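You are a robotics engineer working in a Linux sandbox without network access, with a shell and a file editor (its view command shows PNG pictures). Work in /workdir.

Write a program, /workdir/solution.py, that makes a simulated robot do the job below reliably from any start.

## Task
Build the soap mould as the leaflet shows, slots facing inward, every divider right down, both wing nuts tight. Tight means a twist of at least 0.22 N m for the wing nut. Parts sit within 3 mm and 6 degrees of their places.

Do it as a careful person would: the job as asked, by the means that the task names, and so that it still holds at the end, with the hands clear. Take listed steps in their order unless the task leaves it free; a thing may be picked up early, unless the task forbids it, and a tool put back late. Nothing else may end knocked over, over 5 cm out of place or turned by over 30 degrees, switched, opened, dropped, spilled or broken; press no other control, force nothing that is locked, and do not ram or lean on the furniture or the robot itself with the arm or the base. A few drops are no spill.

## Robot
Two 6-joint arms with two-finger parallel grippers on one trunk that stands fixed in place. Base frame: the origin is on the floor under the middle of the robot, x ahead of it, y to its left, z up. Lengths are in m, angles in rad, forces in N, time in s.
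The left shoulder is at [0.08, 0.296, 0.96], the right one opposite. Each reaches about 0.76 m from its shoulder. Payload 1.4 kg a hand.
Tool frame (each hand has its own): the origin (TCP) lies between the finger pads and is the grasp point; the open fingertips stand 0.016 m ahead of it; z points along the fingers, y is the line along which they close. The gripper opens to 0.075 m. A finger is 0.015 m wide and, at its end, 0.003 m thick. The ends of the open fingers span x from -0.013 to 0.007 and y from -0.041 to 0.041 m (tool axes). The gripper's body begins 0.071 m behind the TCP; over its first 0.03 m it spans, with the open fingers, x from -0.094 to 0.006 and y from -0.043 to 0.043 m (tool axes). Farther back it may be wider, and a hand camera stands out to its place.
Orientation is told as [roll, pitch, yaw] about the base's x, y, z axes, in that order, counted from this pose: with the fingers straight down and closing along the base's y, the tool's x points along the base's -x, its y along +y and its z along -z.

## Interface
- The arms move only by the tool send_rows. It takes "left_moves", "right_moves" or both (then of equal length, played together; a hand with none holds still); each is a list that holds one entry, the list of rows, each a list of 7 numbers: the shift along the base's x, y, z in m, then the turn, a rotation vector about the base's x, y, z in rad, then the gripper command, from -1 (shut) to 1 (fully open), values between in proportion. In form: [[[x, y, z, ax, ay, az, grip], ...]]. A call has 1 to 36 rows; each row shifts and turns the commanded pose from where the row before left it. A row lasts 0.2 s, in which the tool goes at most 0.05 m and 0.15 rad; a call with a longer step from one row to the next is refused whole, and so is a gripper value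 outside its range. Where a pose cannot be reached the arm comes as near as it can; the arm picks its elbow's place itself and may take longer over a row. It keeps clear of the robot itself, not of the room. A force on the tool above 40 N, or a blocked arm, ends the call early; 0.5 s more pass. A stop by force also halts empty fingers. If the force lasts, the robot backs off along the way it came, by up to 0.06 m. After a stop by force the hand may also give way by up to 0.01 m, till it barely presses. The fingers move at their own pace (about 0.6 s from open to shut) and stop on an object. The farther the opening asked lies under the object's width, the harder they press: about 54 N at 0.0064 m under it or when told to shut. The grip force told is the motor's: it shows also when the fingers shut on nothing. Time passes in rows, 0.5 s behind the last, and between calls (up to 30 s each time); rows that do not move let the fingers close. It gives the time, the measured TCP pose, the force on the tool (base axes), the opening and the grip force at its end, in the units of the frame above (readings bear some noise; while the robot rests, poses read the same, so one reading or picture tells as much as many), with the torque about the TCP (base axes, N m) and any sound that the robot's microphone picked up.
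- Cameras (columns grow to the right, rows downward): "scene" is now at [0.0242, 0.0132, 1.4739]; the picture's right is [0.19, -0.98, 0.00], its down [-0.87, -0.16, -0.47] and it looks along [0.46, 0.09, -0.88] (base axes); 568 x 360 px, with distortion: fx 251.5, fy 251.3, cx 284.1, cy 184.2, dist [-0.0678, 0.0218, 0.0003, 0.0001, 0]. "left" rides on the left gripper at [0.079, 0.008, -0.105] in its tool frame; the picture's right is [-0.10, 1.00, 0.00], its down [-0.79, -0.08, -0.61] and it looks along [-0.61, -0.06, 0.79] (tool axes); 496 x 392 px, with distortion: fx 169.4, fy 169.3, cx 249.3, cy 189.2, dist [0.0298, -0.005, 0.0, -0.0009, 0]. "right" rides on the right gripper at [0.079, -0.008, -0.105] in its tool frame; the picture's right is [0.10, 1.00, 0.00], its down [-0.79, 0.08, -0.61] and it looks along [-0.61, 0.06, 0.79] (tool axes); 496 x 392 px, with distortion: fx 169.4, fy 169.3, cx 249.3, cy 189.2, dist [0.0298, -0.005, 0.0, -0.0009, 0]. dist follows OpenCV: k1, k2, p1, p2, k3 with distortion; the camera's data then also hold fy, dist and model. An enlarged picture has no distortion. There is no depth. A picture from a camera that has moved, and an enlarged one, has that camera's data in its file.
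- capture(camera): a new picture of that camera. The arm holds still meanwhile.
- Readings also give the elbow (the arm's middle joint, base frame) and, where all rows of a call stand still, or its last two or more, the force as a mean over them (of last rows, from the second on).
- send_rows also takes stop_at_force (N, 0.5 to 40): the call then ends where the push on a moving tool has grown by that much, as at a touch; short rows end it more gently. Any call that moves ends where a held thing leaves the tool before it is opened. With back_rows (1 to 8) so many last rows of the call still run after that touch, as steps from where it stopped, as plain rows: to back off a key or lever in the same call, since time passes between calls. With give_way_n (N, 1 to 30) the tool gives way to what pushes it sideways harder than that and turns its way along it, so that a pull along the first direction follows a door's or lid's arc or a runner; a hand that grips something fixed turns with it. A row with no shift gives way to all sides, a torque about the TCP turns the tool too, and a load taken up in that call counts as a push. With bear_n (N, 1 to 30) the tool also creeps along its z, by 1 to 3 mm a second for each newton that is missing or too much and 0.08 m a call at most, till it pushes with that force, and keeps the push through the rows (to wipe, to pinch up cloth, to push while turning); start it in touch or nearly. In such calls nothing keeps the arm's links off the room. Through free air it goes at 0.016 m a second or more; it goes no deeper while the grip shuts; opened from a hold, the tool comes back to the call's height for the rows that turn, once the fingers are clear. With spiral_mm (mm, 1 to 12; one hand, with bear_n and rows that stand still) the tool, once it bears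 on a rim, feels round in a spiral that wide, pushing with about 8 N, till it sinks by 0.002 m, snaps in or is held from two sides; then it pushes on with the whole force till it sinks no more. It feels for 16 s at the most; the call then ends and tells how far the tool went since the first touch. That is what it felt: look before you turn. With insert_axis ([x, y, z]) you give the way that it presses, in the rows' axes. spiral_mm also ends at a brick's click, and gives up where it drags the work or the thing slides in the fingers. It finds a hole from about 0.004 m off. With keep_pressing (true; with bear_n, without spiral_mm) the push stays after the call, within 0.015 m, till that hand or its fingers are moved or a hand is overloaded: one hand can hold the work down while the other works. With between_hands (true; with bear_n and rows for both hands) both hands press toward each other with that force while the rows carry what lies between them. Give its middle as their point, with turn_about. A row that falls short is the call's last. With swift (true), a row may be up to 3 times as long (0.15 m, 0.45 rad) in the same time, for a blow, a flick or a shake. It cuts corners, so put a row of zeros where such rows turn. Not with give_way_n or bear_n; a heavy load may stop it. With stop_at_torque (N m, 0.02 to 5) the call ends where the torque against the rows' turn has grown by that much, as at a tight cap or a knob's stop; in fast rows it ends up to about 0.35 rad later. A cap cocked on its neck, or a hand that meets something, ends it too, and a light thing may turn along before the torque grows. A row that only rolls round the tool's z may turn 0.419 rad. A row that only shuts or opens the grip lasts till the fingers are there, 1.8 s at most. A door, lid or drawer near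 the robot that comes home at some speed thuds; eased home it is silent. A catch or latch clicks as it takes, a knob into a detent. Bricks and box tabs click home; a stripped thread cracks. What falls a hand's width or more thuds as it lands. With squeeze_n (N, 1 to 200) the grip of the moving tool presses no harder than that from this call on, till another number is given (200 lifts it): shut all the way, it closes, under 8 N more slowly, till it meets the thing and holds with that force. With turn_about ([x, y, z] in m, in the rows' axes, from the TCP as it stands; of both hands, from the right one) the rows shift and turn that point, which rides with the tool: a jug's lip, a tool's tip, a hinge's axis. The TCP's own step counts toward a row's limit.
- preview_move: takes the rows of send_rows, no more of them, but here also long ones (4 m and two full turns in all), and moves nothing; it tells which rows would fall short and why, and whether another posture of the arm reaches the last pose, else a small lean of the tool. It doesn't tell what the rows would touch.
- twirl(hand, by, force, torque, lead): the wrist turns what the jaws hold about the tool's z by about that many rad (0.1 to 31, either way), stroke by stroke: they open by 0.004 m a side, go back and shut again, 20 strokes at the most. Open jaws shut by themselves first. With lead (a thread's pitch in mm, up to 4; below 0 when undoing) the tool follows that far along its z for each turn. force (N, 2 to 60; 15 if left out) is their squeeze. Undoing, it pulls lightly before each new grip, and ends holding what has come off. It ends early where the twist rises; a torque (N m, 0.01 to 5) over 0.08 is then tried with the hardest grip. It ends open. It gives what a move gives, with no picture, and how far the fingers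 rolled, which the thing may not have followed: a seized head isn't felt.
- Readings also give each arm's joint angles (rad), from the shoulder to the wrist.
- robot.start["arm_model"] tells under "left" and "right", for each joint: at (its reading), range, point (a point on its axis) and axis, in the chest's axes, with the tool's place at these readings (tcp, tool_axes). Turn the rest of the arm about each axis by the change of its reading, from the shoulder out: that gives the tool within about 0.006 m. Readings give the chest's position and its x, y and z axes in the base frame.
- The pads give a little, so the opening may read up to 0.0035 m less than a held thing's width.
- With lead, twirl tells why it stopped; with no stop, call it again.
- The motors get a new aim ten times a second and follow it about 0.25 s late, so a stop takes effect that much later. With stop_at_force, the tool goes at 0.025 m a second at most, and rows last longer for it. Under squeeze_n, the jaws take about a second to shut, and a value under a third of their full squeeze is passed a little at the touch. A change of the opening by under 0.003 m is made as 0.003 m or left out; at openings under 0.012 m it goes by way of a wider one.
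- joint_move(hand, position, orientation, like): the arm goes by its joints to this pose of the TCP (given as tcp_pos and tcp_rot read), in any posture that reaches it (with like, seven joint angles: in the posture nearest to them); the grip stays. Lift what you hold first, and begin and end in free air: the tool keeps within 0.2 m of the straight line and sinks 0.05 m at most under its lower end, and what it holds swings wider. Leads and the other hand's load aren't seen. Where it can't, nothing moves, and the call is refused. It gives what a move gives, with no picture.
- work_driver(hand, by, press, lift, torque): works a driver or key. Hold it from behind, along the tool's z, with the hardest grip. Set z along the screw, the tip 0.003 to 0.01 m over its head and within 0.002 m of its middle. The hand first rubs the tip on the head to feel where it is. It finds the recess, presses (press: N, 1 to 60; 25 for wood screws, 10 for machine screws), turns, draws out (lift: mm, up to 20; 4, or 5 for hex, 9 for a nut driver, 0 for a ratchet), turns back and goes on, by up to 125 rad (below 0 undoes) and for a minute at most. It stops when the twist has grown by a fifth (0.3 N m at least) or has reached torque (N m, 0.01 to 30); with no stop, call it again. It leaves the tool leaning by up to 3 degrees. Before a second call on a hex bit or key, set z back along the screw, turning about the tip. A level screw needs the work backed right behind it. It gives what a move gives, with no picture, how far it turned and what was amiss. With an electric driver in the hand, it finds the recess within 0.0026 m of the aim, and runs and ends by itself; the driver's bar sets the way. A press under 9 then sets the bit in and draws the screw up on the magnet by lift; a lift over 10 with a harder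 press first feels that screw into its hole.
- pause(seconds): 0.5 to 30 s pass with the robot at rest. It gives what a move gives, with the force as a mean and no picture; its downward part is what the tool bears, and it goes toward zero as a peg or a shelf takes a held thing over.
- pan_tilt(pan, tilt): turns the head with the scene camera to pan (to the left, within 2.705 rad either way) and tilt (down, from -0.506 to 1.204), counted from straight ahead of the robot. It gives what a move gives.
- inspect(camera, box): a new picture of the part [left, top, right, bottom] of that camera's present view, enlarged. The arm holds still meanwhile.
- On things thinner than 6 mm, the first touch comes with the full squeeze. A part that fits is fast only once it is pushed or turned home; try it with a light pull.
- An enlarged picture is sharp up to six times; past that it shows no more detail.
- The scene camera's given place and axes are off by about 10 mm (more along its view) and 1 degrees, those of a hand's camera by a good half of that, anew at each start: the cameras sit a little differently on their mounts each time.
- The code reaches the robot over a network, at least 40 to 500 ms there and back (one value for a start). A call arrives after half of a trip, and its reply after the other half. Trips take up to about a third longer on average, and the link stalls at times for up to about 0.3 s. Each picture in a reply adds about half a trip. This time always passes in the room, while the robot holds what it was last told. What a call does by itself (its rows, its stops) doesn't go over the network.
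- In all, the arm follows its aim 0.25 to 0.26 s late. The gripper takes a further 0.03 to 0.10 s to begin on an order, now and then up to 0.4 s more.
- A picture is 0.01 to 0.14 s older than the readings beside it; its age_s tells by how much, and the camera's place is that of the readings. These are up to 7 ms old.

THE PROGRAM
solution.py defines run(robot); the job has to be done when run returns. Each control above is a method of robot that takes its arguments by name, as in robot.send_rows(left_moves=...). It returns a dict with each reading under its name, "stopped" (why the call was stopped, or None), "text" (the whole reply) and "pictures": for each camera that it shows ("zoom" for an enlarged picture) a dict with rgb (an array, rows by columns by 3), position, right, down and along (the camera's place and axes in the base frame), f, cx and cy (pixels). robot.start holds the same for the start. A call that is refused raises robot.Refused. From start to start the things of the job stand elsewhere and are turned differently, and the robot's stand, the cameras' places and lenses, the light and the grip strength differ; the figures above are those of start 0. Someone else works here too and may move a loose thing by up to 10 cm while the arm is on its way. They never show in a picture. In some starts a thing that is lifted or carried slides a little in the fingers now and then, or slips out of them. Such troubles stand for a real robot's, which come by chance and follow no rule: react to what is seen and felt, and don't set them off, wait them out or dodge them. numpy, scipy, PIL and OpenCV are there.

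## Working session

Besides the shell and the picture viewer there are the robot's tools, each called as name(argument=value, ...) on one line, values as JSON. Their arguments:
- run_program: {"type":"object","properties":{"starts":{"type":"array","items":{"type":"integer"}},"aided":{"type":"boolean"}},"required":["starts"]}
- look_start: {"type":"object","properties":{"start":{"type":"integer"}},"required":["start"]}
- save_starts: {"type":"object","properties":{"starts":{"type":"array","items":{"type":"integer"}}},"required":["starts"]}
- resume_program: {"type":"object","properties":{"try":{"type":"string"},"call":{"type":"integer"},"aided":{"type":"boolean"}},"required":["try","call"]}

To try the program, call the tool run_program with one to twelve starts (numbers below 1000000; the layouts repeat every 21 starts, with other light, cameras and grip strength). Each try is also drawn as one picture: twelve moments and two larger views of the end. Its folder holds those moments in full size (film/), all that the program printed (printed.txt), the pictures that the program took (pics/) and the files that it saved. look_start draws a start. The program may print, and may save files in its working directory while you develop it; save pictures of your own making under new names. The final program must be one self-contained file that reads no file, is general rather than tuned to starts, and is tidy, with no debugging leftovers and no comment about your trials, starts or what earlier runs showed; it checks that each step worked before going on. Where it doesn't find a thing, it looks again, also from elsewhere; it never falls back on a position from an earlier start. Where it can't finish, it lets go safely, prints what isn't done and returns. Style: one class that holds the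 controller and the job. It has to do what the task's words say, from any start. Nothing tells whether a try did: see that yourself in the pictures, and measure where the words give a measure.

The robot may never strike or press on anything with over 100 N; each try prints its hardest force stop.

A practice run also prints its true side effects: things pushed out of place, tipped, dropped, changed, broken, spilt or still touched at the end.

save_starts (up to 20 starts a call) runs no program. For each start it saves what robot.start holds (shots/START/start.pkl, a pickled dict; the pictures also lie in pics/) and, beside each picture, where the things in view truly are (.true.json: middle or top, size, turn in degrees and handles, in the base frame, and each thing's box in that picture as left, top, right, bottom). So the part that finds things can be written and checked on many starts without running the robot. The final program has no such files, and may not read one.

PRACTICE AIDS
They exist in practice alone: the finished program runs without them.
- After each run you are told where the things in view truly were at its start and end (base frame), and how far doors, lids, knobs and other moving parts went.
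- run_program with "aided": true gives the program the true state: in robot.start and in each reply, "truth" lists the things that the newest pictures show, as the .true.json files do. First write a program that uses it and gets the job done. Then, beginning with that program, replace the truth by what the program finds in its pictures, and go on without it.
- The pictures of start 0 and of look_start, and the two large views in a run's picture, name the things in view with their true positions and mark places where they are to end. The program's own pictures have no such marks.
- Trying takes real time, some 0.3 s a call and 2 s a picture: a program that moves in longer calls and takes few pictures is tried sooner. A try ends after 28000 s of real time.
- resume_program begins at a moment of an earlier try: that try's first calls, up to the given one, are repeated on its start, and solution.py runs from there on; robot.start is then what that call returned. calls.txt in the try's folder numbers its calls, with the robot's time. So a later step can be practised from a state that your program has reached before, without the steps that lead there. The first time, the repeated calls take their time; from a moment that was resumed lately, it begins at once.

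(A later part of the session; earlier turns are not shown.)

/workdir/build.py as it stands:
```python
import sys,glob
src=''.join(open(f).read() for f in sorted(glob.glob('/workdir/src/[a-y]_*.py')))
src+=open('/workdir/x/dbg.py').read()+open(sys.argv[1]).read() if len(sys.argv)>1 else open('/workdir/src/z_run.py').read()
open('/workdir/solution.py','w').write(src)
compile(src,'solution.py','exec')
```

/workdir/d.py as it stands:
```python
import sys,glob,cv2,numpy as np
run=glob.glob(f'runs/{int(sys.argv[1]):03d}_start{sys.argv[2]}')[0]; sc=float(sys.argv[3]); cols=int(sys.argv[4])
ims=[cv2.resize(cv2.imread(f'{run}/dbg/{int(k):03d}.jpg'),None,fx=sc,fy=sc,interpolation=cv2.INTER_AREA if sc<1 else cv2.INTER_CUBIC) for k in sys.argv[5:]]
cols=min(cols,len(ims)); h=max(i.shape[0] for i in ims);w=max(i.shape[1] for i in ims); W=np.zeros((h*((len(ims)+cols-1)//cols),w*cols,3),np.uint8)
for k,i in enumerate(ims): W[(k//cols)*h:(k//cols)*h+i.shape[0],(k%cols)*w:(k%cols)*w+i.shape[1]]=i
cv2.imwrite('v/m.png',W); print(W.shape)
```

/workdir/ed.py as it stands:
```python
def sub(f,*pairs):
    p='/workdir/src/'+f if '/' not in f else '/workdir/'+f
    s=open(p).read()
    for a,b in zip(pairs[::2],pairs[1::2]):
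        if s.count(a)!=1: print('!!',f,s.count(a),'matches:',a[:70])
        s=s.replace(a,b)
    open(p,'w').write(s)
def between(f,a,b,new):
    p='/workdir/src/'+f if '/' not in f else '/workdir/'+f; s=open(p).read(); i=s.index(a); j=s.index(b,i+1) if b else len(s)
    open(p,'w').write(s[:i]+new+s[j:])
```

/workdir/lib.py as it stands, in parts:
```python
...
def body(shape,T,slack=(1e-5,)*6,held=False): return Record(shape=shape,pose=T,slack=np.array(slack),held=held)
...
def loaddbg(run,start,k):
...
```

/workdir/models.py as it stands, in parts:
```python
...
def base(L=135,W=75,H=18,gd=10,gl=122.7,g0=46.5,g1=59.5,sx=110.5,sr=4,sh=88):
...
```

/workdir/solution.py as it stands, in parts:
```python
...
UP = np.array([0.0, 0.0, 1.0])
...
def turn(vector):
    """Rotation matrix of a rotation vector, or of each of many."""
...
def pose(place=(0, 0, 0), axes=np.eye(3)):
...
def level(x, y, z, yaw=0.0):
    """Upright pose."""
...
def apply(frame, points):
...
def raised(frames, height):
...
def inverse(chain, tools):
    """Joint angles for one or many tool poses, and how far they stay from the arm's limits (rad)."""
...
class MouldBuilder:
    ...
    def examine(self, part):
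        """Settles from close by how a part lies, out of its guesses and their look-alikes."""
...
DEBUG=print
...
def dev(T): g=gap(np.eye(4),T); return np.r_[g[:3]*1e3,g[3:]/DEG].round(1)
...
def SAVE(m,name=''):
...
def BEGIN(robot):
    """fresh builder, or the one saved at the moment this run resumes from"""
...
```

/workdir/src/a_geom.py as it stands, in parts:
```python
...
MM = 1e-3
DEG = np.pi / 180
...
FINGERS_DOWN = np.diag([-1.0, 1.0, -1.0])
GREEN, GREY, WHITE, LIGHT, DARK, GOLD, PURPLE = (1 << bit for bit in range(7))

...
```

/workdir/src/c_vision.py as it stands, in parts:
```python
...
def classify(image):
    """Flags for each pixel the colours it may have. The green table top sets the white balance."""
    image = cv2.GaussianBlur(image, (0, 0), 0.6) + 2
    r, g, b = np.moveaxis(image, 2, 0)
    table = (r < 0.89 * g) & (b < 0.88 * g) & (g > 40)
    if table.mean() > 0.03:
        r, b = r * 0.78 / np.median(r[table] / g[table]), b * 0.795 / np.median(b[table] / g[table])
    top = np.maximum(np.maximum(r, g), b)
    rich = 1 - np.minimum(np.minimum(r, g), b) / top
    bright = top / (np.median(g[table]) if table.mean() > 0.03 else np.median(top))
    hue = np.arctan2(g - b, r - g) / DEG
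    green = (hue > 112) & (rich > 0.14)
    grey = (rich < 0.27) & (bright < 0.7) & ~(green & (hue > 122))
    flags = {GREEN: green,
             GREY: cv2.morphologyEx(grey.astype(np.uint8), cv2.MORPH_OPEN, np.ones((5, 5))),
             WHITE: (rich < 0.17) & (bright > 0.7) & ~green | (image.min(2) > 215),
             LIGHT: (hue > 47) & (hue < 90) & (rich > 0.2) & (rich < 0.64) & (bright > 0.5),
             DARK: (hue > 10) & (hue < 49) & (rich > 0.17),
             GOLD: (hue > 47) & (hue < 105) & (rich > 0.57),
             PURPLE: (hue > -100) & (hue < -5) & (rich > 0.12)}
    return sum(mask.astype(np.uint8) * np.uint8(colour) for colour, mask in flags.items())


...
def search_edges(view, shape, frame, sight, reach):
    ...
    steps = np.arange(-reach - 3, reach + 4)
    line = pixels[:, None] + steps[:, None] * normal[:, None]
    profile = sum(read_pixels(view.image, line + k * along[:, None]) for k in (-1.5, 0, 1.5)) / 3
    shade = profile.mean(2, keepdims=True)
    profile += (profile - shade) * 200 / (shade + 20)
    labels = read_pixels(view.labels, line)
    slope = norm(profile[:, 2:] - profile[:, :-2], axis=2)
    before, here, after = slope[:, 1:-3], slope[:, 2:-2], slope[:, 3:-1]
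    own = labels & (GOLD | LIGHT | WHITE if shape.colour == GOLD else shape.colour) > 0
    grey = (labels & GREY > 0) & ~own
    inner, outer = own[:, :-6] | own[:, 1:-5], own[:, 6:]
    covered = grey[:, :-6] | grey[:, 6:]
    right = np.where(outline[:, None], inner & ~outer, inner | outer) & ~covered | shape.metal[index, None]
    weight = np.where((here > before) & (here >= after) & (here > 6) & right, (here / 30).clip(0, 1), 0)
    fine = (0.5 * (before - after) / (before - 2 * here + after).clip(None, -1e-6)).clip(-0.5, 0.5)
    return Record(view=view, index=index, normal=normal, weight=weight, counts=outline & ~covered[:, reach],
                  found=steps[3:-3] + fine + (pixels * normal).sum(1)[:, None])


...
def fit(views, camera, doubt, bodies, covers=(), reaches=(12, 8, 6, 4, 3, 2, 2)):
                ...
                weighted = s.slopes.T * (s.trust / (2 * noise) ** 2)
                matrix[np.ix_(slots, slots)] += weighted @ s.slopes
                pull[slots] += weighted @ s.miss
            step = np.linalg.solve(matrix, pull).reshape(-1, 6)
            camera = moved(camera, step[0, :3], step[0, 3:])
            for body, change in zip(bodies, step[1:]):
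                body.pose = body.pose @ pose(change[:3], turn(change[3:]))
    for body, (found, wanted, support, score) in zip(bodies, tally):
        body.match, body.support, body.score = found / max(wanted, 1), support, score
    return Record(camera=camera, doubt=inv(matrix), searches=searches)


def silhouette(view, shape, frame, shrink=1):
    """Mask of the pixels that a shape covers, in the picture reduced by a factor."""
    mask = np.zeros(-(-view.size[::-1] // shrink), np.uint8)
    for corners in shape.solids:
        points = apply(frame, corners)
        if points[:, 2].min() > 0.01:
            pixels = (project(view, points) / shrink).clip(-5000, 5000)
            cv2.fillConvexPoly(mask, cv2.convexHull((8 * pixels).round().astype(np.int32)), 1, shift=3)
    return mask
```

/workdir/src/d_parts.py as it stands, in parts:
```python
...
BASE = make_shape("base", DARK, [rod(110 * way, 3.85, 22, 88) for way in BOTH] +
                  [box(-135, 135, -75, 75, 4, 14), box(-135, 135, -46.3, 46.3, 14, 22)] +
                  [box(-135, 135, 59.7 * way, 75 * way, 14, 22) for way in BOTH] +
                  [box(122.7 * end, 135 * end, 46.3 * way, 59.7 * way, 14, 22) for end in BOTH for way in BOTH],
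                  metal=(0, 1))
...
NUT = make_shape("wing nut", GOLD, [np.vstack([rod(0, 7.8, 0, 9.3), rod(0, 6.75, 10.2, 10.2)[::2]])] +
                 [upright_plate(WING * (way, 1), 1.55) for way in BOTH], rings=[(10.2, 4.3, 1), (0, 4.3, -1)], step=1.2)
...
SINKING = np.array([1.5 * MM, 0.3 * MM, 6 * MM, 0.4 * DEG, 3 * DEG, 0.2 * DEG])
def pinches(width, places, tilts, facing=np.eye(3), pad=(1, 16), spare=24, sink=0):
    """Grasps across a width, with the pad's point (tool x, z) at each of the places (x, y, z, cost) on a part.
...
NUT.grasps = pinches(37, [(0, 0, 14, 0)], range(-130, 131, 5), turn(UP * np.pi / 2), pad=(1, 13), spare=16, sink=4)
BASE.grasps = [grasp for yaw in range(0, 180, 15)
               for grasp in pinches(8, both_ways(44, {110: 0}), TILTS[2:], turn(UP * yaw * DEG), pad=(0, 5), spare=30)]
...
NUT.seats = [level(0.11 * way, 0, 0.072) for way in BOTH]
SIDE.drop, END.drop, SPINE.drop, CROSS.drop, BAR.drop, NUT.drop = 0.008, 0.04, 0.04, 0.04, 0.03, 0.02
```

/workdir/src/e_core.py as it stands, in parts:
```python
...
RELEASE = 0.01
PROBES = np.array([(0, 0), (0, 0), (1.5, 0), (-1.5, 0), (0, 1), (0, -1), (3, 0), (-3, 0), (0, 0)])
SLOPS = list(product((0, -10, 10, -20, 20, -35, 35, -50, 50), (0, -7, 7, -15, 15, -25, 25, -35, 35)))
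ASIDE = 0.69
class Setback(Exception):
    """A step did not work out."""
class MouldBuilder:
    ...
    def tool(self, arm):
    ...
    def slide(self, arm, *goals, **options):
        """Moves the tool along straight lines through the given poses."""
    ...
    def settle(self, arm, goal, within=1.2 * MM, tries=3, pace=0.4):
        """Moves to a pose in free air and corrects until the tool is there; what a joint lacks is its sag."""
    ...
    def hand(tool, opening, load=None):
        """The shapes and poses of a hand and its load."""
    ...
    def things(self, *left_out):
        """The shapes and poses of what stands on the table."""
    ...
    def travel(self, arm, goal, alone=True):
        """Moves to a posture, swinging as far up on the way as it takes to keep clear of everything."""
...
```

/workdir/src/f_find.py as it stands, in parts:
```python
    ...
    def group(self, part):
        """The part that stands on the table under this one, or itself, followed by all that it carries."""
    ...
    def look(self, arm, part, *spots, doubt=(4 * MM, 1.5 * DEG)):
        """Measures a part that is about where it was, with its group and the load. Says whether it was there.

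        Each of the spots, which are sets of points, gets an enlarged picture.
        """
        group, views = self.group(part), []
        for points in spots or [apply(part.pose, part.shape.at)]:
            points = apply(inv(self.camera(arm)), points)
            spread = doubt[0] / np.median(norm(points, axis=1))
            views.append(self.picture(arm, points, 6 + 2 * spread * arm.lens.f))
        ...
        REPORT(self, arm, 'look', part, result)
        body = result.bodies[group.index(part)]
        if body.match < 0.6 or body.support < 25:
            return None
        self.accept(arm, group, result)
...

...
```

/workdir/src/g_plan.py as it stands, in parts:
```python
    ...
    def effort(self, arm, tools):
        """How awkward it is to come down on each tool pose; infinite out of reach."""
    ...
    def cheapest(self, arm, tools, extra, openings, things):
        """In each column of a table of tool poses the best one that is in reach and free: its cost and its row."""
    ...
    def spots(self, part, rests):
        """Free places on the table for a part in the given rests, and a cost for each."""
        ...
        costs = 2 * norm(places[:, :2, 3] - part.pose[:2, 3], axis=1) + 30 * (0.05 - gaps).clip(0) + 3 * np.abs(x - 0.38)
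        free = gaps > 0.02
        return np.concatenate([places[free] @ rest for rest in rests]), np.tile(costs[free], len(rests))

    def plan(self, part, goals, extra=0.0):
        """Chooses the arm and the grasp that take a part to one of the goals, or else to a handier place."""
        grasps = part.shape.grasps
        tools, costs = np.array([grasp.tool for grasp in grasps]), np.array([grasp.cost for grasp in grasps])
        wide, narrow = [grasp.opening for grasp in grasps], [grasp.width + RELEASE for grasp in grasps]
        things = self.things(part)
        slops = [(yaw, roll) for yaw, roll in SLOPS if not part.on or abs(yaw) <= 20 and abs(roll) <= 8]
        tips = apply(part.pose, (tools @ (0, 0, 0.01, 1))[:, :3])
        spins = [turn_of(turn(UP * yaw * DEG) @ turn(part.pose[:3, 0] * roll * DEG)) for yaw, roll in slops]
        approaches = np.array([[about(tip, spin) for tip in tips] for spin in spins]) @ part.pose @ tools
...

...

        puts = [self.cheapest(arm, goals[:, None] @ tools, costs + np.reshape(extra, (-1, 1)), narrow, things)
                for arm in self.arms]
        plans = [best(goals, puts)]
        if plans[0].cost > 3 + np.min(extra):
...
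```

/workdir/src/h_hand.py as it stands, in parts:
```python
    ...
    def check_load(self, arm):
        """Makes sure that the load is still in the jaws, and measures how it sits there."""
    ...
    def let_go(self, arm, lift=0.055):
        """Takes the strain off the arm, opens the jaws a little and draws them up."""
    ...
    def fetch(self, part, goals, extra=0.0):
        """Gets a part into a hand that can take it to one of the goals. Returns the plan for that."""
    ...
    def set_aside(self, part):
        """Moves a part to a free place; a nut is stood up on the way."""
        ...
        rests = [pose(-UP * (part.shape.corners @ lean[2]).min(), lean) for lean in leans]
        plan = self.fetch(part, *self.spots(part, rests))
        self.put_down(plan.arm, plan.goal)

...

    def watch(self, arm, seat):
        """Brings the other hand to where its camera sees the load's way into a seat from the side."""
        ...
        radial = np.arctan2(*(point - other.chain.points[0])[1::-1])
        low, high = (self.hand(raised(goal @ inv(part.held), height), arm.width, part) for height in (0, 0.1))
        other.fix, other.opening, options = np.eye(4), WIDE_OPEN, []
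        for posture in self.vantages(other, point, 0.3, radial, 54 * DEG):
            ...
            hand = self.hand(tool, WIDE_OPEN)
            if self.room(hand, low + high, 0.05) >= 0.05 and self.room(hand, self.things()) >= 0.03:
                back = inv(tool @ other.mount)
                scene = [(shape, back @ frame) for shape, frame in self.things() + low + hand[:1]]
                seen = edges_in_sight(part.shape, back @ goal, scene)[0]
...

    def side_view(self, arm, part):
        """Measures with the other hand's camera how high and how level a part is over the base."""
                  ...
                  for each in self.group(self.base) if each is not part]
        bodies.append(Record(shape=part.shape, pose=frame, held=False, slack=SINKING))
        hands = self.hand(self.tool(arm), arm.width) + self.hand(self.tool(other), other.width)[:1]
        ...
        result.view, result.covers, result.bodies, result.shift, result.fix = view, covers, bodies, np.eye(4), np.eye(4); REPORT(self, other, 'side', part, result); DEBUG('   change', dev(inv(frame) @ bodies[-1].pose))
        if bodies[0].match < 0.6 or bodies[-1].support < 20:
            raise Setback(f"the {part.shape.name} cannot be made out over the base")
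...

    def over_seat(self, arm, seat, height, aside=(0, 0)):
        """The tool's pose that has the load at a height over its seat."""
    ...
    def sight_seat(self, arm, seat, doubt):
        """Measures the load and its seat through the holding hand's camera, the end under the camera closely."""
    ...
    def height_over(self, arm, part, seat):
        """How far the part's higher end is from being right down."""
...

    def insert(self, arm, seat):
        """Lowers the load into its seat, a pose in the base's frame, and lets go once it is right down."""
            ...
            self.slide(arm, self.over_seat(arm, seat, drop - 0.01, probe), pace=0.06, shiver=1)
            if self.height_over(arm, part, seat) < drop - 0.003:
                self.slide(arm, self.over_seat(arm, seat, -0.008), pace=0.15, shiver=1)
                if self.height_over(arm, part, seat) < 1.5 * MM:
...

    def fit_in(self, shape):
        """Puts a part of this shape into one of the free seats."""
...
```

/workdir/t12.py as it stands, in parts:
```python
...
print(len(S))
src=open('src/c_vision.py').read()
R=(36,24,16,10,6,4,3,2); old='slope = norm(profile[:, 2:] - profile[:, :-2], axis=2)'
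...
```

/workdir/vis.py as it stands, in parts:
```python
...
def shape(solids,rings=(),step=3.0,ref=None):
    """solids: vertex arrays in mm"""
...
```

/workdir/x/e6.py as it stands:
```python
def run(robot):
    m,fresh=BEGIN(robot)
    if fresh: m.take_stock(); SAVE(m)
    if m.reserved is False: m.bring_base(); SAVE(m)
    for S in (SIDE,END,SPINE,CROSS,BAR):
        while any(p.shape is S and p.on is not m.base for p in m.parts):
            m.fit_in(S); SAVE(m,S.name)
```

View /workdir/v/m.png

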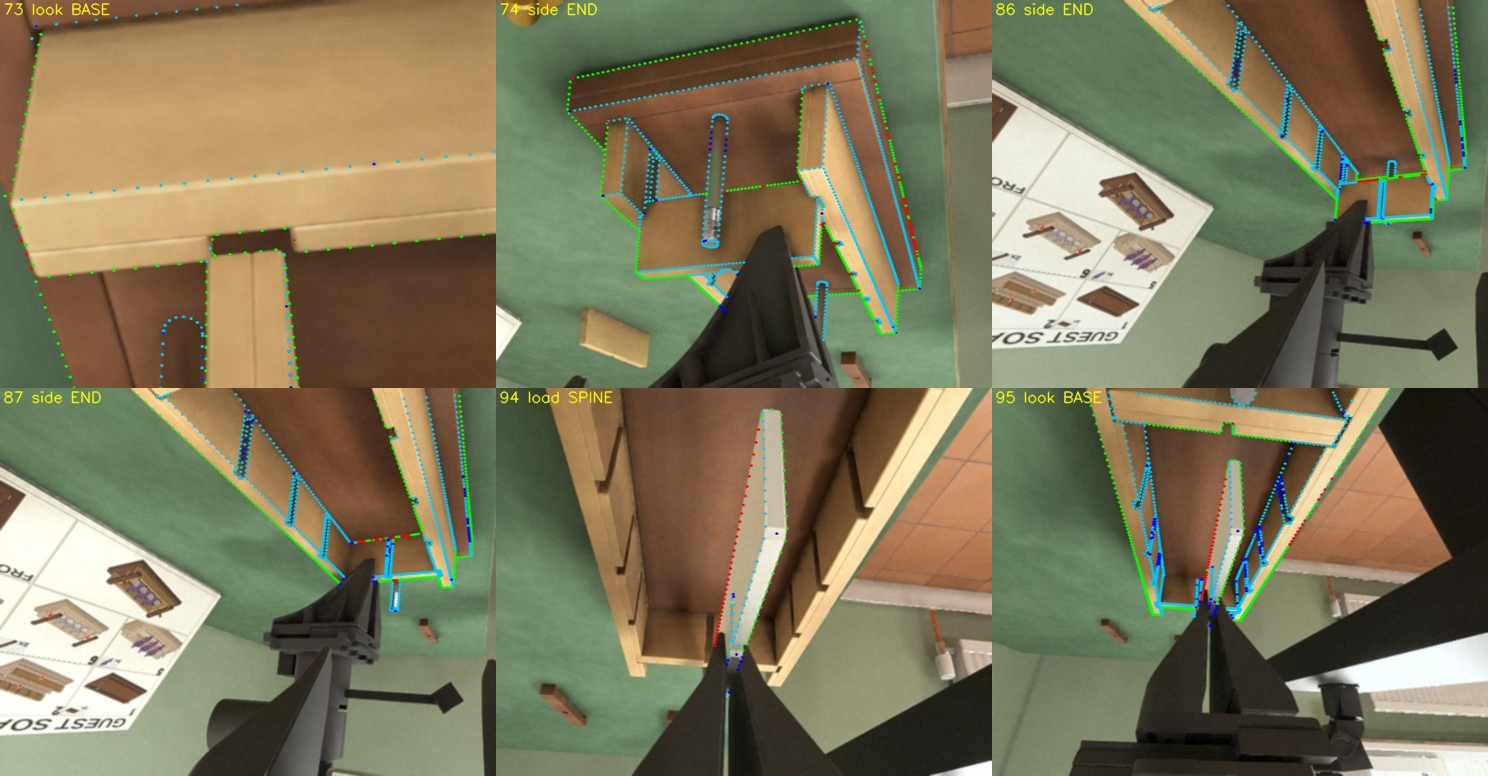

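```bash
cd /workdir && export OMP_NUM_THREADS=1 OPENBLAS_NUM_THREADS=1 && cat > t17.py <<'E'
from lib import *
d=loaddbg(22,0,94); im=d.image+2.0
r,g,b=np.moveaxis(im,2,0); t=(r<.89*g)&(b<.88*g)&(g>40); print(t.mean(),np.median(im[t],0))
k=np.array([.78/np.median(r[t]/g[t]),1,.795/np.median(b[t]/g[t])])
for name,(x,y) in dict(shade=(250,150),shade2=(245,200),shade3=(258,90),end=(275,80),top=(265,190),wood=(100,100),woodtop=(75,70),wood2=(400,60),wtop2=(440,50),dark=(200,80),endw=(180,250)).items():
    p=im[y,x]*k; print(name,p,'rich',round(1-p.min()/p.max(),2),'hue',round(np.arctan2(p[1]-p[2],p[0]-p[1])/DEG),'br',round(p.max()/np.median(g[t]),2))
E
python3 t17.py
```

```text
0.21154285833056202 [110. 135. 103.]
shade [181.44 171.   145.01] rich 0.2 hue 68 br 1.34
shade2 [177.58 170.   145.01] rich 0.18 hue 73 br 1.32
shade3 [182.4  171.   145.01] rich 0.21 hue 66 br 1.35
end [192.05 189.   173.38] rich 0.1 hue 79 br 1.42
top [231.62 235.   229.07] rich 0.03 hue 120 br 1.74
wood [142.83 116.    79.86] rich 0.44 hue 53 br 1.06
woodtop [162.13 130.    86.16] rich 0.47 hue 54 br 1.2
wood2 [192.05 162.   115.59] rich 0.4 hue 57 br 1.42
wtop2 [246.1  236.   194.39] rich 0.21 hue 76 br 1.82
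dark [118.71  86.    66.2 ] rich 0.44 hue 31 br 0.88
endw [107.12  78.    49.39] rich 0.54 hue 44 br 0.79
```

```bash
cd /workdir && export OMP_NUM_THREADS=1 OPENBLAS_NUM_THREADS=1 && cat > /tmp/p.py <<'E'
from ed import *
sub('a_geom.py','GREEN, GREY, WHITE, LIGHT, DARK, GOLD, PURPLE = (1 << bit for bit in range(7))',
 '''GREEN, GREY, WHITE, LIGHT, DARK, GOLD, PURPLE, PALE = (1 << bit for bit in range(8))
ALSO_LOOKS = {GOLD: LIGHT | WHITE, WHITE: PALE, LIGHT: PALE}''')
sub('c_vision.py','''             LIGHT: (hue''','''             PALE: (rich < 0.33) & (bright > 0.7) & ~green,
             LIGHT: (hue''',
'''    own = labels & (GOLD | LIGHT | WHITE if shape.colour == GOLD else shape.colour) > 0
''','''    own = labels & (shape.colour | ALSO_LOOKS.get(shape.colour, 0)) > 0
''',
'''own[:, 1:-5], own[:, 6:]''','''own[:, 1:-5], labels[:, 6:] & shape.colour > 0''',
'''        body.match, body.support, body.score = found / max(wanted, 1), support, score
''','''        body.match, body.outline, body.support, body.score = found / max(wanted, 1), wanted, support, score
''',
'''def silhouette(''','''def made_out(bodies):
    """Whether some fitted bodies, taken together, are really in the pictures."""
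    return (sum((body.match - 0.55) * body.outline for body in bodies) > 0
            and sum(body.support for body in bodies) >= 25)


def silhouette(''')
sub('f_find.py','''        body = result.bodies[group.index(part)]
        if body.match < 0.6 or body.support < 25:
''','''        if not made_out([body for body, member in zip(result.bodies, group) if part in (member, member.on)]):
''')
sub('h_hand.py','if bodies[0].match < 0.6 or bodies[-1].support < 20:','if not made_out(bodies[:-1]) or bodies[-1].support < 20:',
'''seat) < drop - 0.003:''','''seat) < drop - 2.2 * MM:''',
'''-0.008), pace=0.15, shiver=1)''','''-0.008), pace=0.12, shiver=1, stop_at_force=18)''')
E
PYTHONPATH=. python3 /tmp/p.py && python3 - <<'E'
from types import SimpleNamespace as R
import numpy as np
a=R(n=0,p=np.eye(2)); b=R(n=1,p=np.eye(2)); print(a in (b,None), a in (a,None))
E
python3 build.py x/e6.py && echo /workdir/runs/022_start0/state348.pkl > x/resume.txt && grep -c made_out solution.py
```

```text
False True
3
```

resume_program(try="022_start0", call=348, aided=true)

```text
start 0: the program ran to its end; ended at 1027 s after 265 calls; force stops 0; side effects: none; picture: runs/023_start0/film.png
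truly, at the start (base frame, m): mould base middle [0.509, 0.13, 0.784], turned -90.0 degrees; long mould side middle [0.327, 0.382, 0.764], turned 92.0 degrees; short mould end middle [0.462, 0.316, 0.76], turned -31.0 degrees; clamp bar middle [0.351, 0.126, 0.748], turned 139.0 degrees; long mould side middle [0.65, 0.533, 0.764], turned 178.0 degrees; short mould end middle [0.625, 0.277, 0.76], turned -76.0 degrees; clamp bar middle [0.539, 0.411, 0.748], turned 6.0 degrees; long divider middle [0.584, -0.161, 0.764], turned -58.0 degrees; cross divider middle [0.498, -0.215, 0.773], turned -58.0 degrees; cross divider middle [0.526, -0.197, 0.773], turned -58.0 degrees; cross divider middle [0.555, -0.179, 0.773], turned -58.0 degrees; wing nut middle [0.384, 0.007, 0.747], turned 160.0 degrees; wing nut middle [0.429, -0.157, 0.747], turned -32.0 degrees; divider block middle [0.541, -0.188, 0.747], turned -58.0 degrees
truly, at the end (base frame, m): mould base middle [0.362, 0.034, 0.784], turned -88.0 degrees; long mould side middle [0.309, 0.032, 0.778], turned -88.0 degrees; short mould end middle [0.365, -0.058, 0.782], turned 2.0 degrees; clamp bar middle [0.359, 0.144, 0.804], turned 92.0 degrees; long mould side middle [0.416, 0.035, 0.778], turned 92.0 degrees; short mould end middle [0.36, 0.125, 0.782], turned -178.0 degrees; clamp bar middle [0.366, -0.075, 0.804], turned -89.0 degrees; long divider middle [0.363, 0.033, 0.78], turned 92.0 degrees; cross divider middle [0.364, -0.011, 0.789], turned 2.0 degrees; cross divider middle [0.363, 0.033, 0.789], turned 2.0 degrees; cross divider middle [0.362, 0.078, 0.789], turned 1.0 degrees; wing nut middle [0.337, -0.21, 0.75], turned 92.0 degrees; wing nut middle [0.429, -0.157, 0.747], turned -32.0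 degrees; divider block middle [0.536, -0.191, 0.747], turned -57.0 degrees; leaflet middle [0.794, 0.028, 0.873], turned -100.0 degrees
66 0.97/63 0.83/118 0.60/101 0.92/136 0.93/130 1.00/166 1.00/34 0.93/120 0.98/243 shift [0. 0. 0.] fix [0. 0. 0.]
   change [-0.1  0.   0.4 -0.1  0.1 -0. ]
  at [-0.1  0.   0.4 -0.1  0.1 -0. ] [-0.6  0.5 -1.8]
== saved clamp bar call 580 t 970.5
  scores [163.64  95.22   6.85]
#77 examine l BAR z2.9 0.98/254 shift [3.  0.6 0.8] fix [-0.1 -0.2  0.1]
  scores [163.8  94.8]
#78 examine l BAR z3.4 0.98/255 shift [0.1 0.  0.1] fix [ 0.  -0.2  0. ]
plan clamp bar [4.95 7.87] left slop (0, 0) tip [ 1.79 -0.   25.93] tilt [10, 10] to [365.74 -80.21 796.  ] -178
#79 look l BAR z2.3 0.90/173 shift [-0.5  2.6  0.4] fix [-1.3 -0.1 -0. ]
#80 look l BAR z2.3 0.91/175 shift [ 1.  -1.2 -0.2] fix [ 0.4 -0.1  0. ]
  approach miss [-1.1 -0.1  0.8 -0.1 -0.1  0.1] [4.1 1.9 1. ]
  width 0.0169 0.018000000000000002
#81 load l BAR z2.2 0.99/145 shift [0. 0. 0.] fix [0. 0. 0.] held [-0.6  0.1 -0.7 -0.1  0.6 -0. ]
#82 load l BAR z2.2 0.76/107 shift [0. 0. 0.] fix [0. 0. 0.] held [ 0.1 -0.1  0.1  0.2  0.   0.1]
#83 look l BASE z1.5 1.00/126 1.00/91 0.88/119 0.81/117 0.93/158 0.88/138 0.98/183 0.98/136 0.94/110 0.94/100 0.97/140 shift [-4.2 -1.4 -0.2] fix [-1.7  0.3 -0.5] held [ 0.1  0.1 -0.   0.  -0.  -0.1]
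  watch [181. 147. 179. 172. 149. 181. 112. 168. 139. 170. 106.] [ 0.25 -0.33  0.96] [-0.53  0.62 -0.78  0.04 -0.81  1.18]
#84 side r BAR z3.3 0.82/450 1.00/23 0.92/32 0.89/47 1.00/113 0.93/194 0.97/156 0.89/227 1.00/106 0.35/71 0.75/206 shift [0. 0. 0.] fix [0. 0. 0.]
   change [-0.3 -0.1 -0.2 -0.2 -0.2  0.1]
#85 look l BASE z6.0 1.00/122 1.00/65 0.00/0 0.94/35 0.93/151 0.92/71 1.00/92 0.00/0 1.00/99 0.00/0 0.93/170 shift [ 0.2 -0.   0. ] fix [-0.4  0.1  0.1] held [ 0.2  0.1  0.3  0.1 -0.  -0. ]
  from [-0.5 -0.6 32.4 -0.1 -0.   0.2]
#86 side r BAR z3.3 0.75/415 1.00/11 0.94/93 0.88/96 1.00/30 0.89/176 0.95/115 0.92/213 1.00/96 0.16/64 0.91/212 shift [0. 0. 0.] fix [0. 0. 0.]
   change [ 0.  -0.2  0.3 -0.2 -0.1  0.1]
  at [-1.3  1.6 26.4  0.5  0.4  0.2] [ 1.8 -3.   2.2]
#87 side r BAR z3.3 0.81/414 1.00/15 0.94/77 0.86/86 0.00/66 0.98/170 1.00/43 0.90/193 0.00/0 0.30/64 1.00/208 shift [0. 0. 0.] fix [0. 0. 0.]
   change [-0.1 -0.2  1.3 -0.1 -0.2  0.1]
  at [ 0.6 -0.4  0.7  0.1 -0.2 -0.1] [ 4.  -4.4  1.9]
#88 side r BAR z3.3 0.81/436 1.00/18 0.95/91 0.88/104 1.00/113 0.95/169 1.00/178 0.90/229 0.00/0 0.26/68 0.90/250 shift [0. 0. 0.] fix [0. 0. 0.]
   change [ 0.6 -0.2  0.8 -0.1 -0.4  0. ]
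  at [ 0.6 -0.2  0.8 -0.1 -0.4  0. ] [-6.   6.2 -2.8]
== saved clamp bar call 613 t 1026.9
```

```bash
cd /workdir; grep -n "^plan\|  at \|  from\|saved\|approach miss\|put " runs/023_start0/printed.txt | cut -c1-150 | head -70; tail -2 runs/023_start0/calls.txt; python3 d.py 023 0 1 3 21 23 60 62 85 88
```

```text
5:plan long divider [3.38 5.39] right slop (0, 0) tip [-29.13   0.    35.36] tilt [30, 30] to [360.35  29.85 762.  ] 91
8:  approach miss [-0.5  0.5 -0.2 -0.2 -0.1  0.2] [ 9.9  4.  -1.3]
17:  from [ 0.6 -0.8 41.5 -0.1 -0.1 -0. ]
20:  at [ 0.1 -0.7 30.   0.  -0.2 -0.2] [0.4 0.7 0.5]
23:  at [ 0.4 -1.6  0.4 -0.1 -0.2 -0.2] [1.  1.1 4.6]
26:  at [-0.1 -0.   0.5 -0.1 -0.1  0. ] [-1.5  0.1 -1.3]
27:== saved long divider call 383 t 640.3
28:plan cross divider [4.18 7.04] right slop (0, 0) tip [ 1.  0. 56.] tilt [0, 0] to [362.38 -14.75 762.  ] 1
31:  approach miss [-0.3  0.5  0.1 -0.   0.   0.1] [2.  0.3 0.8]
40:  from [ 1.2  0.1 42.2  0.2 -0.2 -0.2]
43:  at [-1.2  0.1 29.4 -0.1  0.3  0. ] [-1.4 -1.6 -0.7]
46:  at [-0.2  0.1  0.6  0.2  0.   0. ] [-4.1 -3.4  2.8]
49:  at [-0.2 -0.   0.6 -0.2  0.1  0. ] [ 4.3  2.6 -0.9]
50:== saved cross divider call 414 t 695.3
51:plan cross divider [4.53 7.41] right slop (0, 0) tip [-1.79  0.   55.93] tilt [10, 10] to [359.35  28.6  762.  ] 2
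54:  approach miss [-0.1 -0.6 -1.6  0.1  0.1 -0.1] [-0.3 -0.5 -0.2]
63:  from [ 0.1 -0.4 41.9 -0.   0.   0. ]
66:  at [-0.5 -0.2 30.5 -0.1  0.   0. ] [-0.1 -1.3  1.1]
69:  at [ 0.2  0.9  0.8 -0.   0.   0.2] [1.2 1.  2.7]
72:  at [ 0.2  0.   0.1 -0.1  0.2  0. ] [ 0.9  0.7 -1.7]
73:== saved cross divider call 442 t 743.0
74:plan cross divider [4.99 7.75] right slop (0, 0) tip [-4.53  0.   55.38] tilt [20, 20] to [358.96  74.14 762.  ] 2
77:  approach miss [-0.2 -0.   0.9 -0.1  0.   0.1] [2.5 1.3 0.1]
86:  from [-0.4 -0.6 42.4  0.   0.1 -0.1]
89:  at [ 0.  -0.4 29.5 -0.1  0.2 -0.1] [-0.4  0.3  0.3]
92:  at [ 0.9  0.7  0.9  0.  -0.2  0.3] [-0.2  0.8  2.8]
95:  at [ 1.1  0.   0.1 -0.1  0.4 -0. ] [ 0.7  0.  -0.6]
96:== saved cross divider call 472 t 794.7
97:plan clamp bar [3.68 6.31] left slop (0, 0) tip [ 1.  0. 26.] tilt [0, 0] to [357.26 140.21 796.  ] 2
100:  approach miss [-0.4 -0.2  0.1 -0.1  0.1  0. ] [1.1 0.6 0.2]
109:  from [ 0.9  0.1 32.3  0.1 -0.2  0. ]
112:  at [ 0.   0.  20.2  0.   0.2  0.1] [ 1.9 -0.8  0.5]
115:  at [-0.7 -0.1  8.1 -0.3  0.1  0.1] [-0.2  0.7  9. ]
117:  from [-0.3  0.4 32.3  0.2  0.1 -0.1]
120:  at [ 2.1  0.  26.3 -0.3 -0.3  0.1] [ 2.  -0.4  3.1]
123:  at [ 1.4 -0.7 26.  -1.3  6.2  0. ] [ 0.3  3.  16.6]
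125:  from [ 1.2  0.7 32.1 -0.1  0.1 -0.1]
128:  at [ 4.2 -1.2 26.  -0.3 -0.3 -0.1] [-0.6 -0.4  3.2]
131:  at [ 4.3 -1.6 25.7 -0.9  3.6 -0.2] [-3.3  1.3 16.4]
133:  from [-1.6  0.6 32.  -0.   0.1 -0.1]
136:  at [-0.3 -0.4 19.4 -0.   0.   0.1] [ 0.9 -1.1 -0.2]
139:  at [ 1.  -0.8  8.  -0.5 -0.3 -0.1] [-1.9  1.1  8.9]
141:  from [ 0.4  1.1 32.3  0.1 -0.1  0.1]
144:  at [ 2.2  1.  25.9 -0.3 -0.3 -0. ] [ 0.4 -0.2  3.6]
147:  at [ 1.7  1.4 25.7 -0.4  1.4 -0.5] [ 1.9 -1.5 -0.3]
149:  from [-0.2 -0.9 32.5 -0.1 -0.1  0.1]
152:  at [ 1.9 -1.4 26.4 -0.2 -0.5 -0.1] [-1.7  1.4  3.3]
155:  at [ 0.7 -1.4 25.6 -0.2 -0.9 -1. ] [ 1.3 -0.1  1. ]
157:  from [ 3.2  0.6 31.8  0.1  0.   0. ]
160:  at [ 4.1 -0.6 25.8 -0.4  0.  -0.1] [-5.6  2.2  2. ]
163:  at [ 4.2 -0.4 25.4 -0.5  2.4 -0.4] [ 0.5  0.  -0.6]
165:  from [-2.6 -0.8 32.2 -0.1 -0.1 -0.1]
168:  at [-2.  -0.8 26.3 -0.1 -0.6 -0.2] [-1.3  1.7  4. ]
171:  at [-0.7  0.7 22.2  0.1 -0.6 -0.4] [ 1.8 -1.4 -0.9]
173:  from [ 0.4 -0.6 32.3  0.  -0.2  0.1]
176:  at [ 0.9  0.  20.9 -0.2 -0.   0.2] [-0.2  1.1  0. ]
179:  at [ 0.3  0.  -0.1 -0.4  0.3  0.1] [-1.3  0.2  7. ]
182:  at [-0.1  0.   0.4 -0.1  0.1 -0. ] [-0.6  0.5 -1.8]
183:== saved clamp bar call 580 t 970.5
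188:plan clamp bar [4.95 7.87] left slop (0, 0) tip [ 1.79 -0.   25.93] tilt [10, 10] to [365.74 -80.21 796.  ] -178
191:  approach miss [-1.1 -0.1  0.8 -0.1 -0.1  0.1] [4.1 1.9 1. ]
200:  from [-0.5 -0.6 32.4 -0.1 -0.   0.2]
203:  at [-1.3  1.6 26.4  0.5  0.4  0.2] [ 1.8 -3.   2.2]
206:  at [ 0.6 -0.4  0.7  0.1 -0.2 -0.1] [ 4.  -4.4  1.9]
209:  at [ 0.6 -0.2  0.8 -0.1 -0.4  0. ] [-6.   6.2 -2.8]
210:== saved clamp bar call 613 t 1026.9
612 1026.9 s send_rows
613 1027.1 s inspect
(776, 1488, 3)
```

View /workdir/v/m.png

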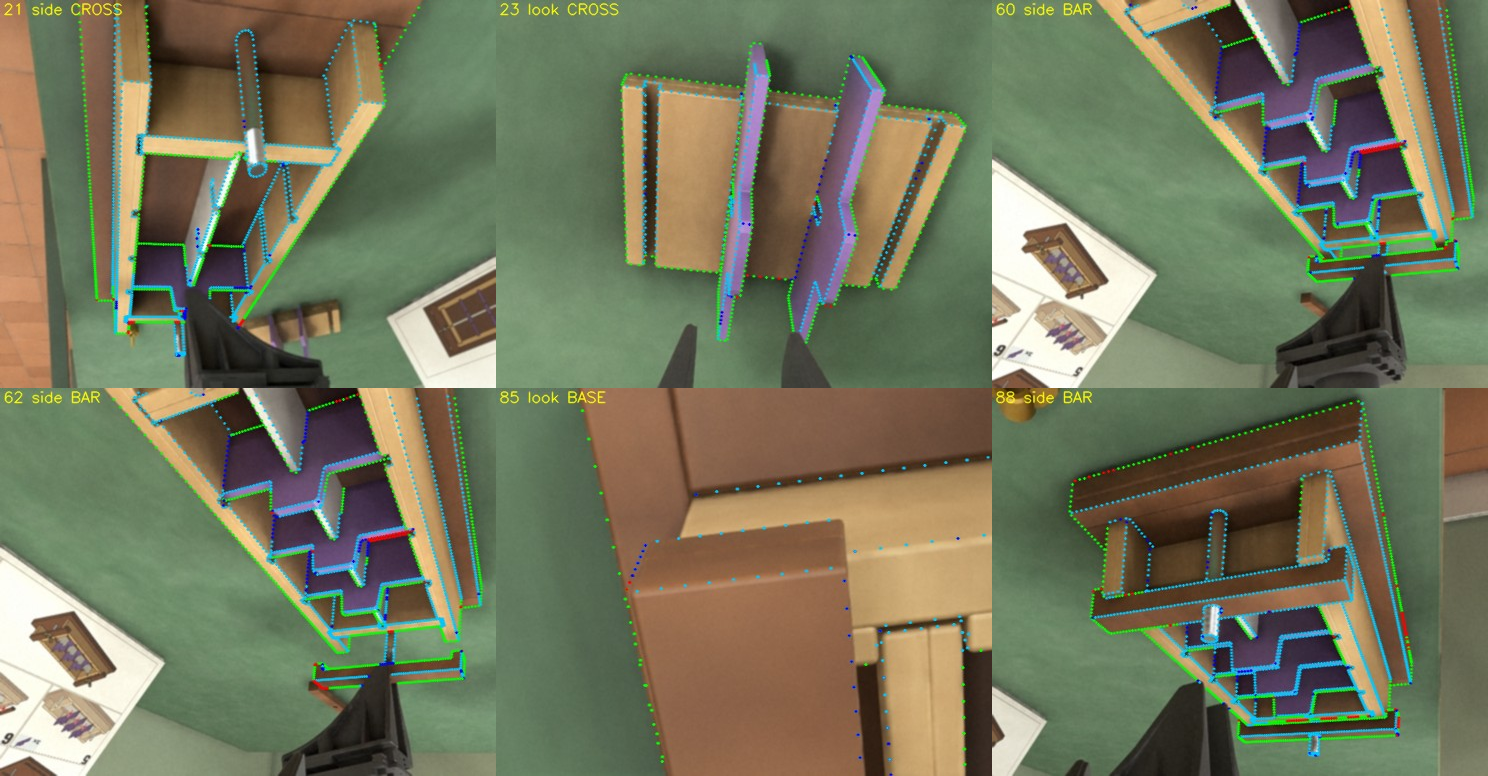

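```bash
cd /workdir && export OMP_NUM_THREADS=1 OPENBLAS_NUM_THREADS=1 && cat > /tmp/p.py <<'E'
from ed import *
sub('d_parts.py','0.04, 0.04, 0.04, 0.03, 0.02','0.04, 0.04, 0.04, 0.026, 0.016',
'''BASE.grasps = [''','''TURNING = pinches(15.6, [(0, 0, 5, 0)], [0], pad=(1, 13), spare=20)
NUT.grasps += TURNING
BASE.grasps = [''')
sub('e_core.py','''PROBES = np.array([(0, 0), (0, 0), (1.5, 0), (-1.5, 0), (0, 1), (0, -1), (3, 0), (-3, 0), (0, 0)])
''','''FEELING = (0, 2 * MM, 0, 3 * MM, 3 * MM, 4 * MM, 0, 5 * MM, 5 * MM)
STROKE = np.linspace(np.pi / 2, -np.pi / 2, 13)
''')
sub('g_plan.py','''        free = gaps > 0.02
''','''        costs += 20 * (np.min([norm(places[:, :2, 3] - arm.chain.points[0, :2], axis=1) for arm in self.arms], 0) - 0.42).clip(0)
        free = gaps > 0.02
''',
'''        slops = [(yaw, roll) for yaw, roll in SLOPS if not part.on or abs(yaw) <= 20 and abs(roll) <= 8]
''','''        slops = [(yaw, roll) for yaw, roll in SLOPS if not part.on or abs(yaw) <= 20 and abs(roll) <= 8]
        slops = slops[:1] if part.shape is NUT else slops
''',
'''        puts = [self.cheapest(arm, goals[:, None] @ tools, costs + np.reshape(extra, (-1, 1)), narrow, things)
                for arm in self.arms]
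''','''        puts = [self.cheapest(arm, goals[:, None] @ tools, costs + more, narrow, things)
                for arm, more in zip(self.arms, np.broadcast_to(extra, (2, len(goals), len(grasps))))]
''',
'''"""Chooses the arm and the grasp that take a part to one of the goals, or else to a handier place."""''',
'''"""Chooses the arm and the grasp that take a part to one of the goals, or else to a handier place.

        extra is a cost for each arm, goal and grasp.
        """''')
sub('h_hand.py','''        plan = self.fetch(part, *self.spots(part, rests))
''','''        frames, costs = self.spots(part, rests)
        plan = self.fetch(part, frames, costs[:, None])
''',
'''    def watch(self, arm, seat):''','''    def watch(self, arm, seat, yaws):''',
'''        low, high = (self.hand(raised(goal @ inv(part.held), height), arm.width, part) for height in (0, 0.1))
''','''        sweep = [member for yaw, height in product(yaws, (0, 0.1))
                 for member in self.hand(goal @ level(0, 0, height, yaw) @ inv(part.held), arm.width, part)]
''','low + high, 0.05)','sweep, 0.05)','self.things() + low + hand','self.things() + sweep[:3] + hand',
'def side_view(self, arm, part):','def side_view(self, arm, part, slack=SINKING):','slack=SINKING))','slack=slack))')
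between('h_hand.py','    def insert(','    def fit_in(','''    def line_up(self, arm, seat, yaws=(0,)):
        """Brings the load over its seat, a pose in the base's frame, and the other hand to watch it."""
        self.travel(arm, inverse(arm.chain, self.over_seat(arm, seat, max(arm.load.shape.drop + 0.025, 0.05)))[0])
        self.check_load(arm)
        self.sight_seat(arm, seat, (6 * MM, 2 * DEG))
        self.watch(arm, seat, yaws)
        self.side_view(arm, arm.load)

    def feel_in(self, arm, seat, rim, radius):
        """Sets the load lightly on a rim at a height over its seat, and circles there so that it drops in."""
        self.settle(arm, self.over_seat(arm, seat, rim + 0.005))
        self.sight_seat(arm, seat, (2 * MM, 0.7 * DEG))
        self.settle(arm, self.over_seat(arm, seat, rim + 0.0015), within=0.9 * MM)
        DEBUG('  from', dev(inv(self.base.pose @ seat) @ self.tool(arm) @ arm.load.held))
        circling = [self.over_seat(arm, seat, rim - 0.004, radius * np.sin(k * np.pi / 24) * np.array([np.cos(k), np.sin(k)]))
                    for k in range(24 if radius else 1)]
        self.slide(arm, *circling, self.over_seat(arm, seat, rim - 0.009), pace=0.05, shiver=1)

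    def insert(self, arm, seat):
        """Lowers the load into its seat and lets go once it is right down."""
        part, rim = arm.load, arm.load.shape.drop
        self.line_up(arm, seat)
        for radius in FEELING:
            self.feel_in(arm, seat, rim, radius)
            if self.height_over(arm, part, seat) < rim - 2.2 * MM:
                self.slide(arm, self.over_seat(arm, seat, -0.008), pace=0.12, shiver=1, stop_at_force=15)
                rim = self.height_over(arm, part, seat)
                if rim < 1.5 * MM:
                    break
        else:
            raise Setback(f"the {part.shape.name} would not go in")
        self.let_go(arm)
        part.pose, part.on = self.base.pose @ seat, self.base
        if self.height_over(arm, part, seat) > 1.8 * MM:
            raise Setback(f"the {part.shape.name} did not stay right down")

''')
open('/workdir/src/i_nut.py','w').write('''
    # -------------------------------------------------------------- the wing nuts

    def facing(self, arm, seat):
        """A nut's seat, turned so that the wings point at an arm's shoulder."""
        point = apply(inv(self.base.pose), arm.chain.points[0]) - seat[:3, 3]
        return level(*seat[:3, 3], np.arctan2(-point[1], -point[0]))

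    def fetch_nut(self, part, seats):
        """Gets a nut upright into a hand that can turn it on one of the seats. Returns that arm and seat."""
        for _ in range(5):
            if part.guesses:
                self.examine(part)
            if part.pose[2, 2] > 0.7:
                break
            self.set_aside(part)
        else:
            raise Setback("the wing nut would not stand up")
        goals = [(arm, self.facing(arm, seat)) for arm in self.arms for seat in seats]
        extra = np.full((2, len(goals), len(NUT.grasps)), np.inf)
        for k, (arm, seat) in enumerate(goals):
            tools = self.base.pose @ seat @ pose(axes=turn(np.outer(STROKE, UP))) @ TURNING[0].tool
            extra[self.arms.index(arm), k, -2:] = self.effort(arm, tools).max()
        plan = self.fetch(part, self.base.pose @ np.array([seat for _, seat in goals]), extra)
        if part.held[0, 0] > 0:
            part.held = part.held @ level(0, 0, 0, np.pi)
        return goals[plan.index]
''')
E
PYTHONPATH=. python3 /tmp/p.py && cat > x/e7.py <<'E'
def run(robot):
    m,fresh=BEGIN(robot)
    for k,p in enumerate(m.parts): print(k,p.shape.name,p.pose[:3,3],p.pose[2,2],len(p.guesses))
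    part=min((p for p in m.parts if p.shape is NUT and p.on is not m.base),key=lambda p:-p.pose[2,2])
    arm,seat=m.fetch_nut(part,NUT.seats); seat=seat@level(0,0,0,STROKE[0]); m.seat=seat
    m.line_up(arm,seat,STROKE[::3]-STROKE[0]); SAVE(m,'lined')
    m.feel_in(arm,seat,NUT.drop,0); m.height_over(arm,part,seat); SAVE(m,'set')
E
python3 build.py x/e7.py && echo /workdir/runs/023_start0/state613.pkl > x/resume.txt && python3 -c "
import ast;ast.parse(open('solution.py').read());print('ok')"
```

```text
ok
```

```bash
cd /workdir && cat > /tmp/p.py <<'E'
from ed import *
between('i_nut.py','        goals = [(arm','        if part.held[0, 0]','''        goals = [(arm, self.facing(arm, seat), flip) for arm in self.arms for seat in seats for flip in (0, np.pi)]
        extra = np.full((2, len(goals), len(NUT.grasps)), np.inf)
        for k, (arm, seat, _) in enumerate(goals):
            tools = self.base.pose @ seat @ pose(axes=turn(np.outer(STROKE, UP))) @ TURNING[0].tool
            extra[self.arms.index(arm), k, -2:] = self.effort(arm, tools).max()
        plan = self.fetch(part, np.array([self.base.pose @ seat @ level(0, 0, 0, flip) for _, seat, flip in goals]), extra)
''')
sub('i_nut.py','return goals[plan.index]','return goals[plan.index][:2]')
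E
PYTHONPATH=. python3 /tmp/p.py && python3 build.py x/e7.py && python3 -c "
import ast;ast.parse(open('solution.py').read());print('ok')"
```

```text
ok
```

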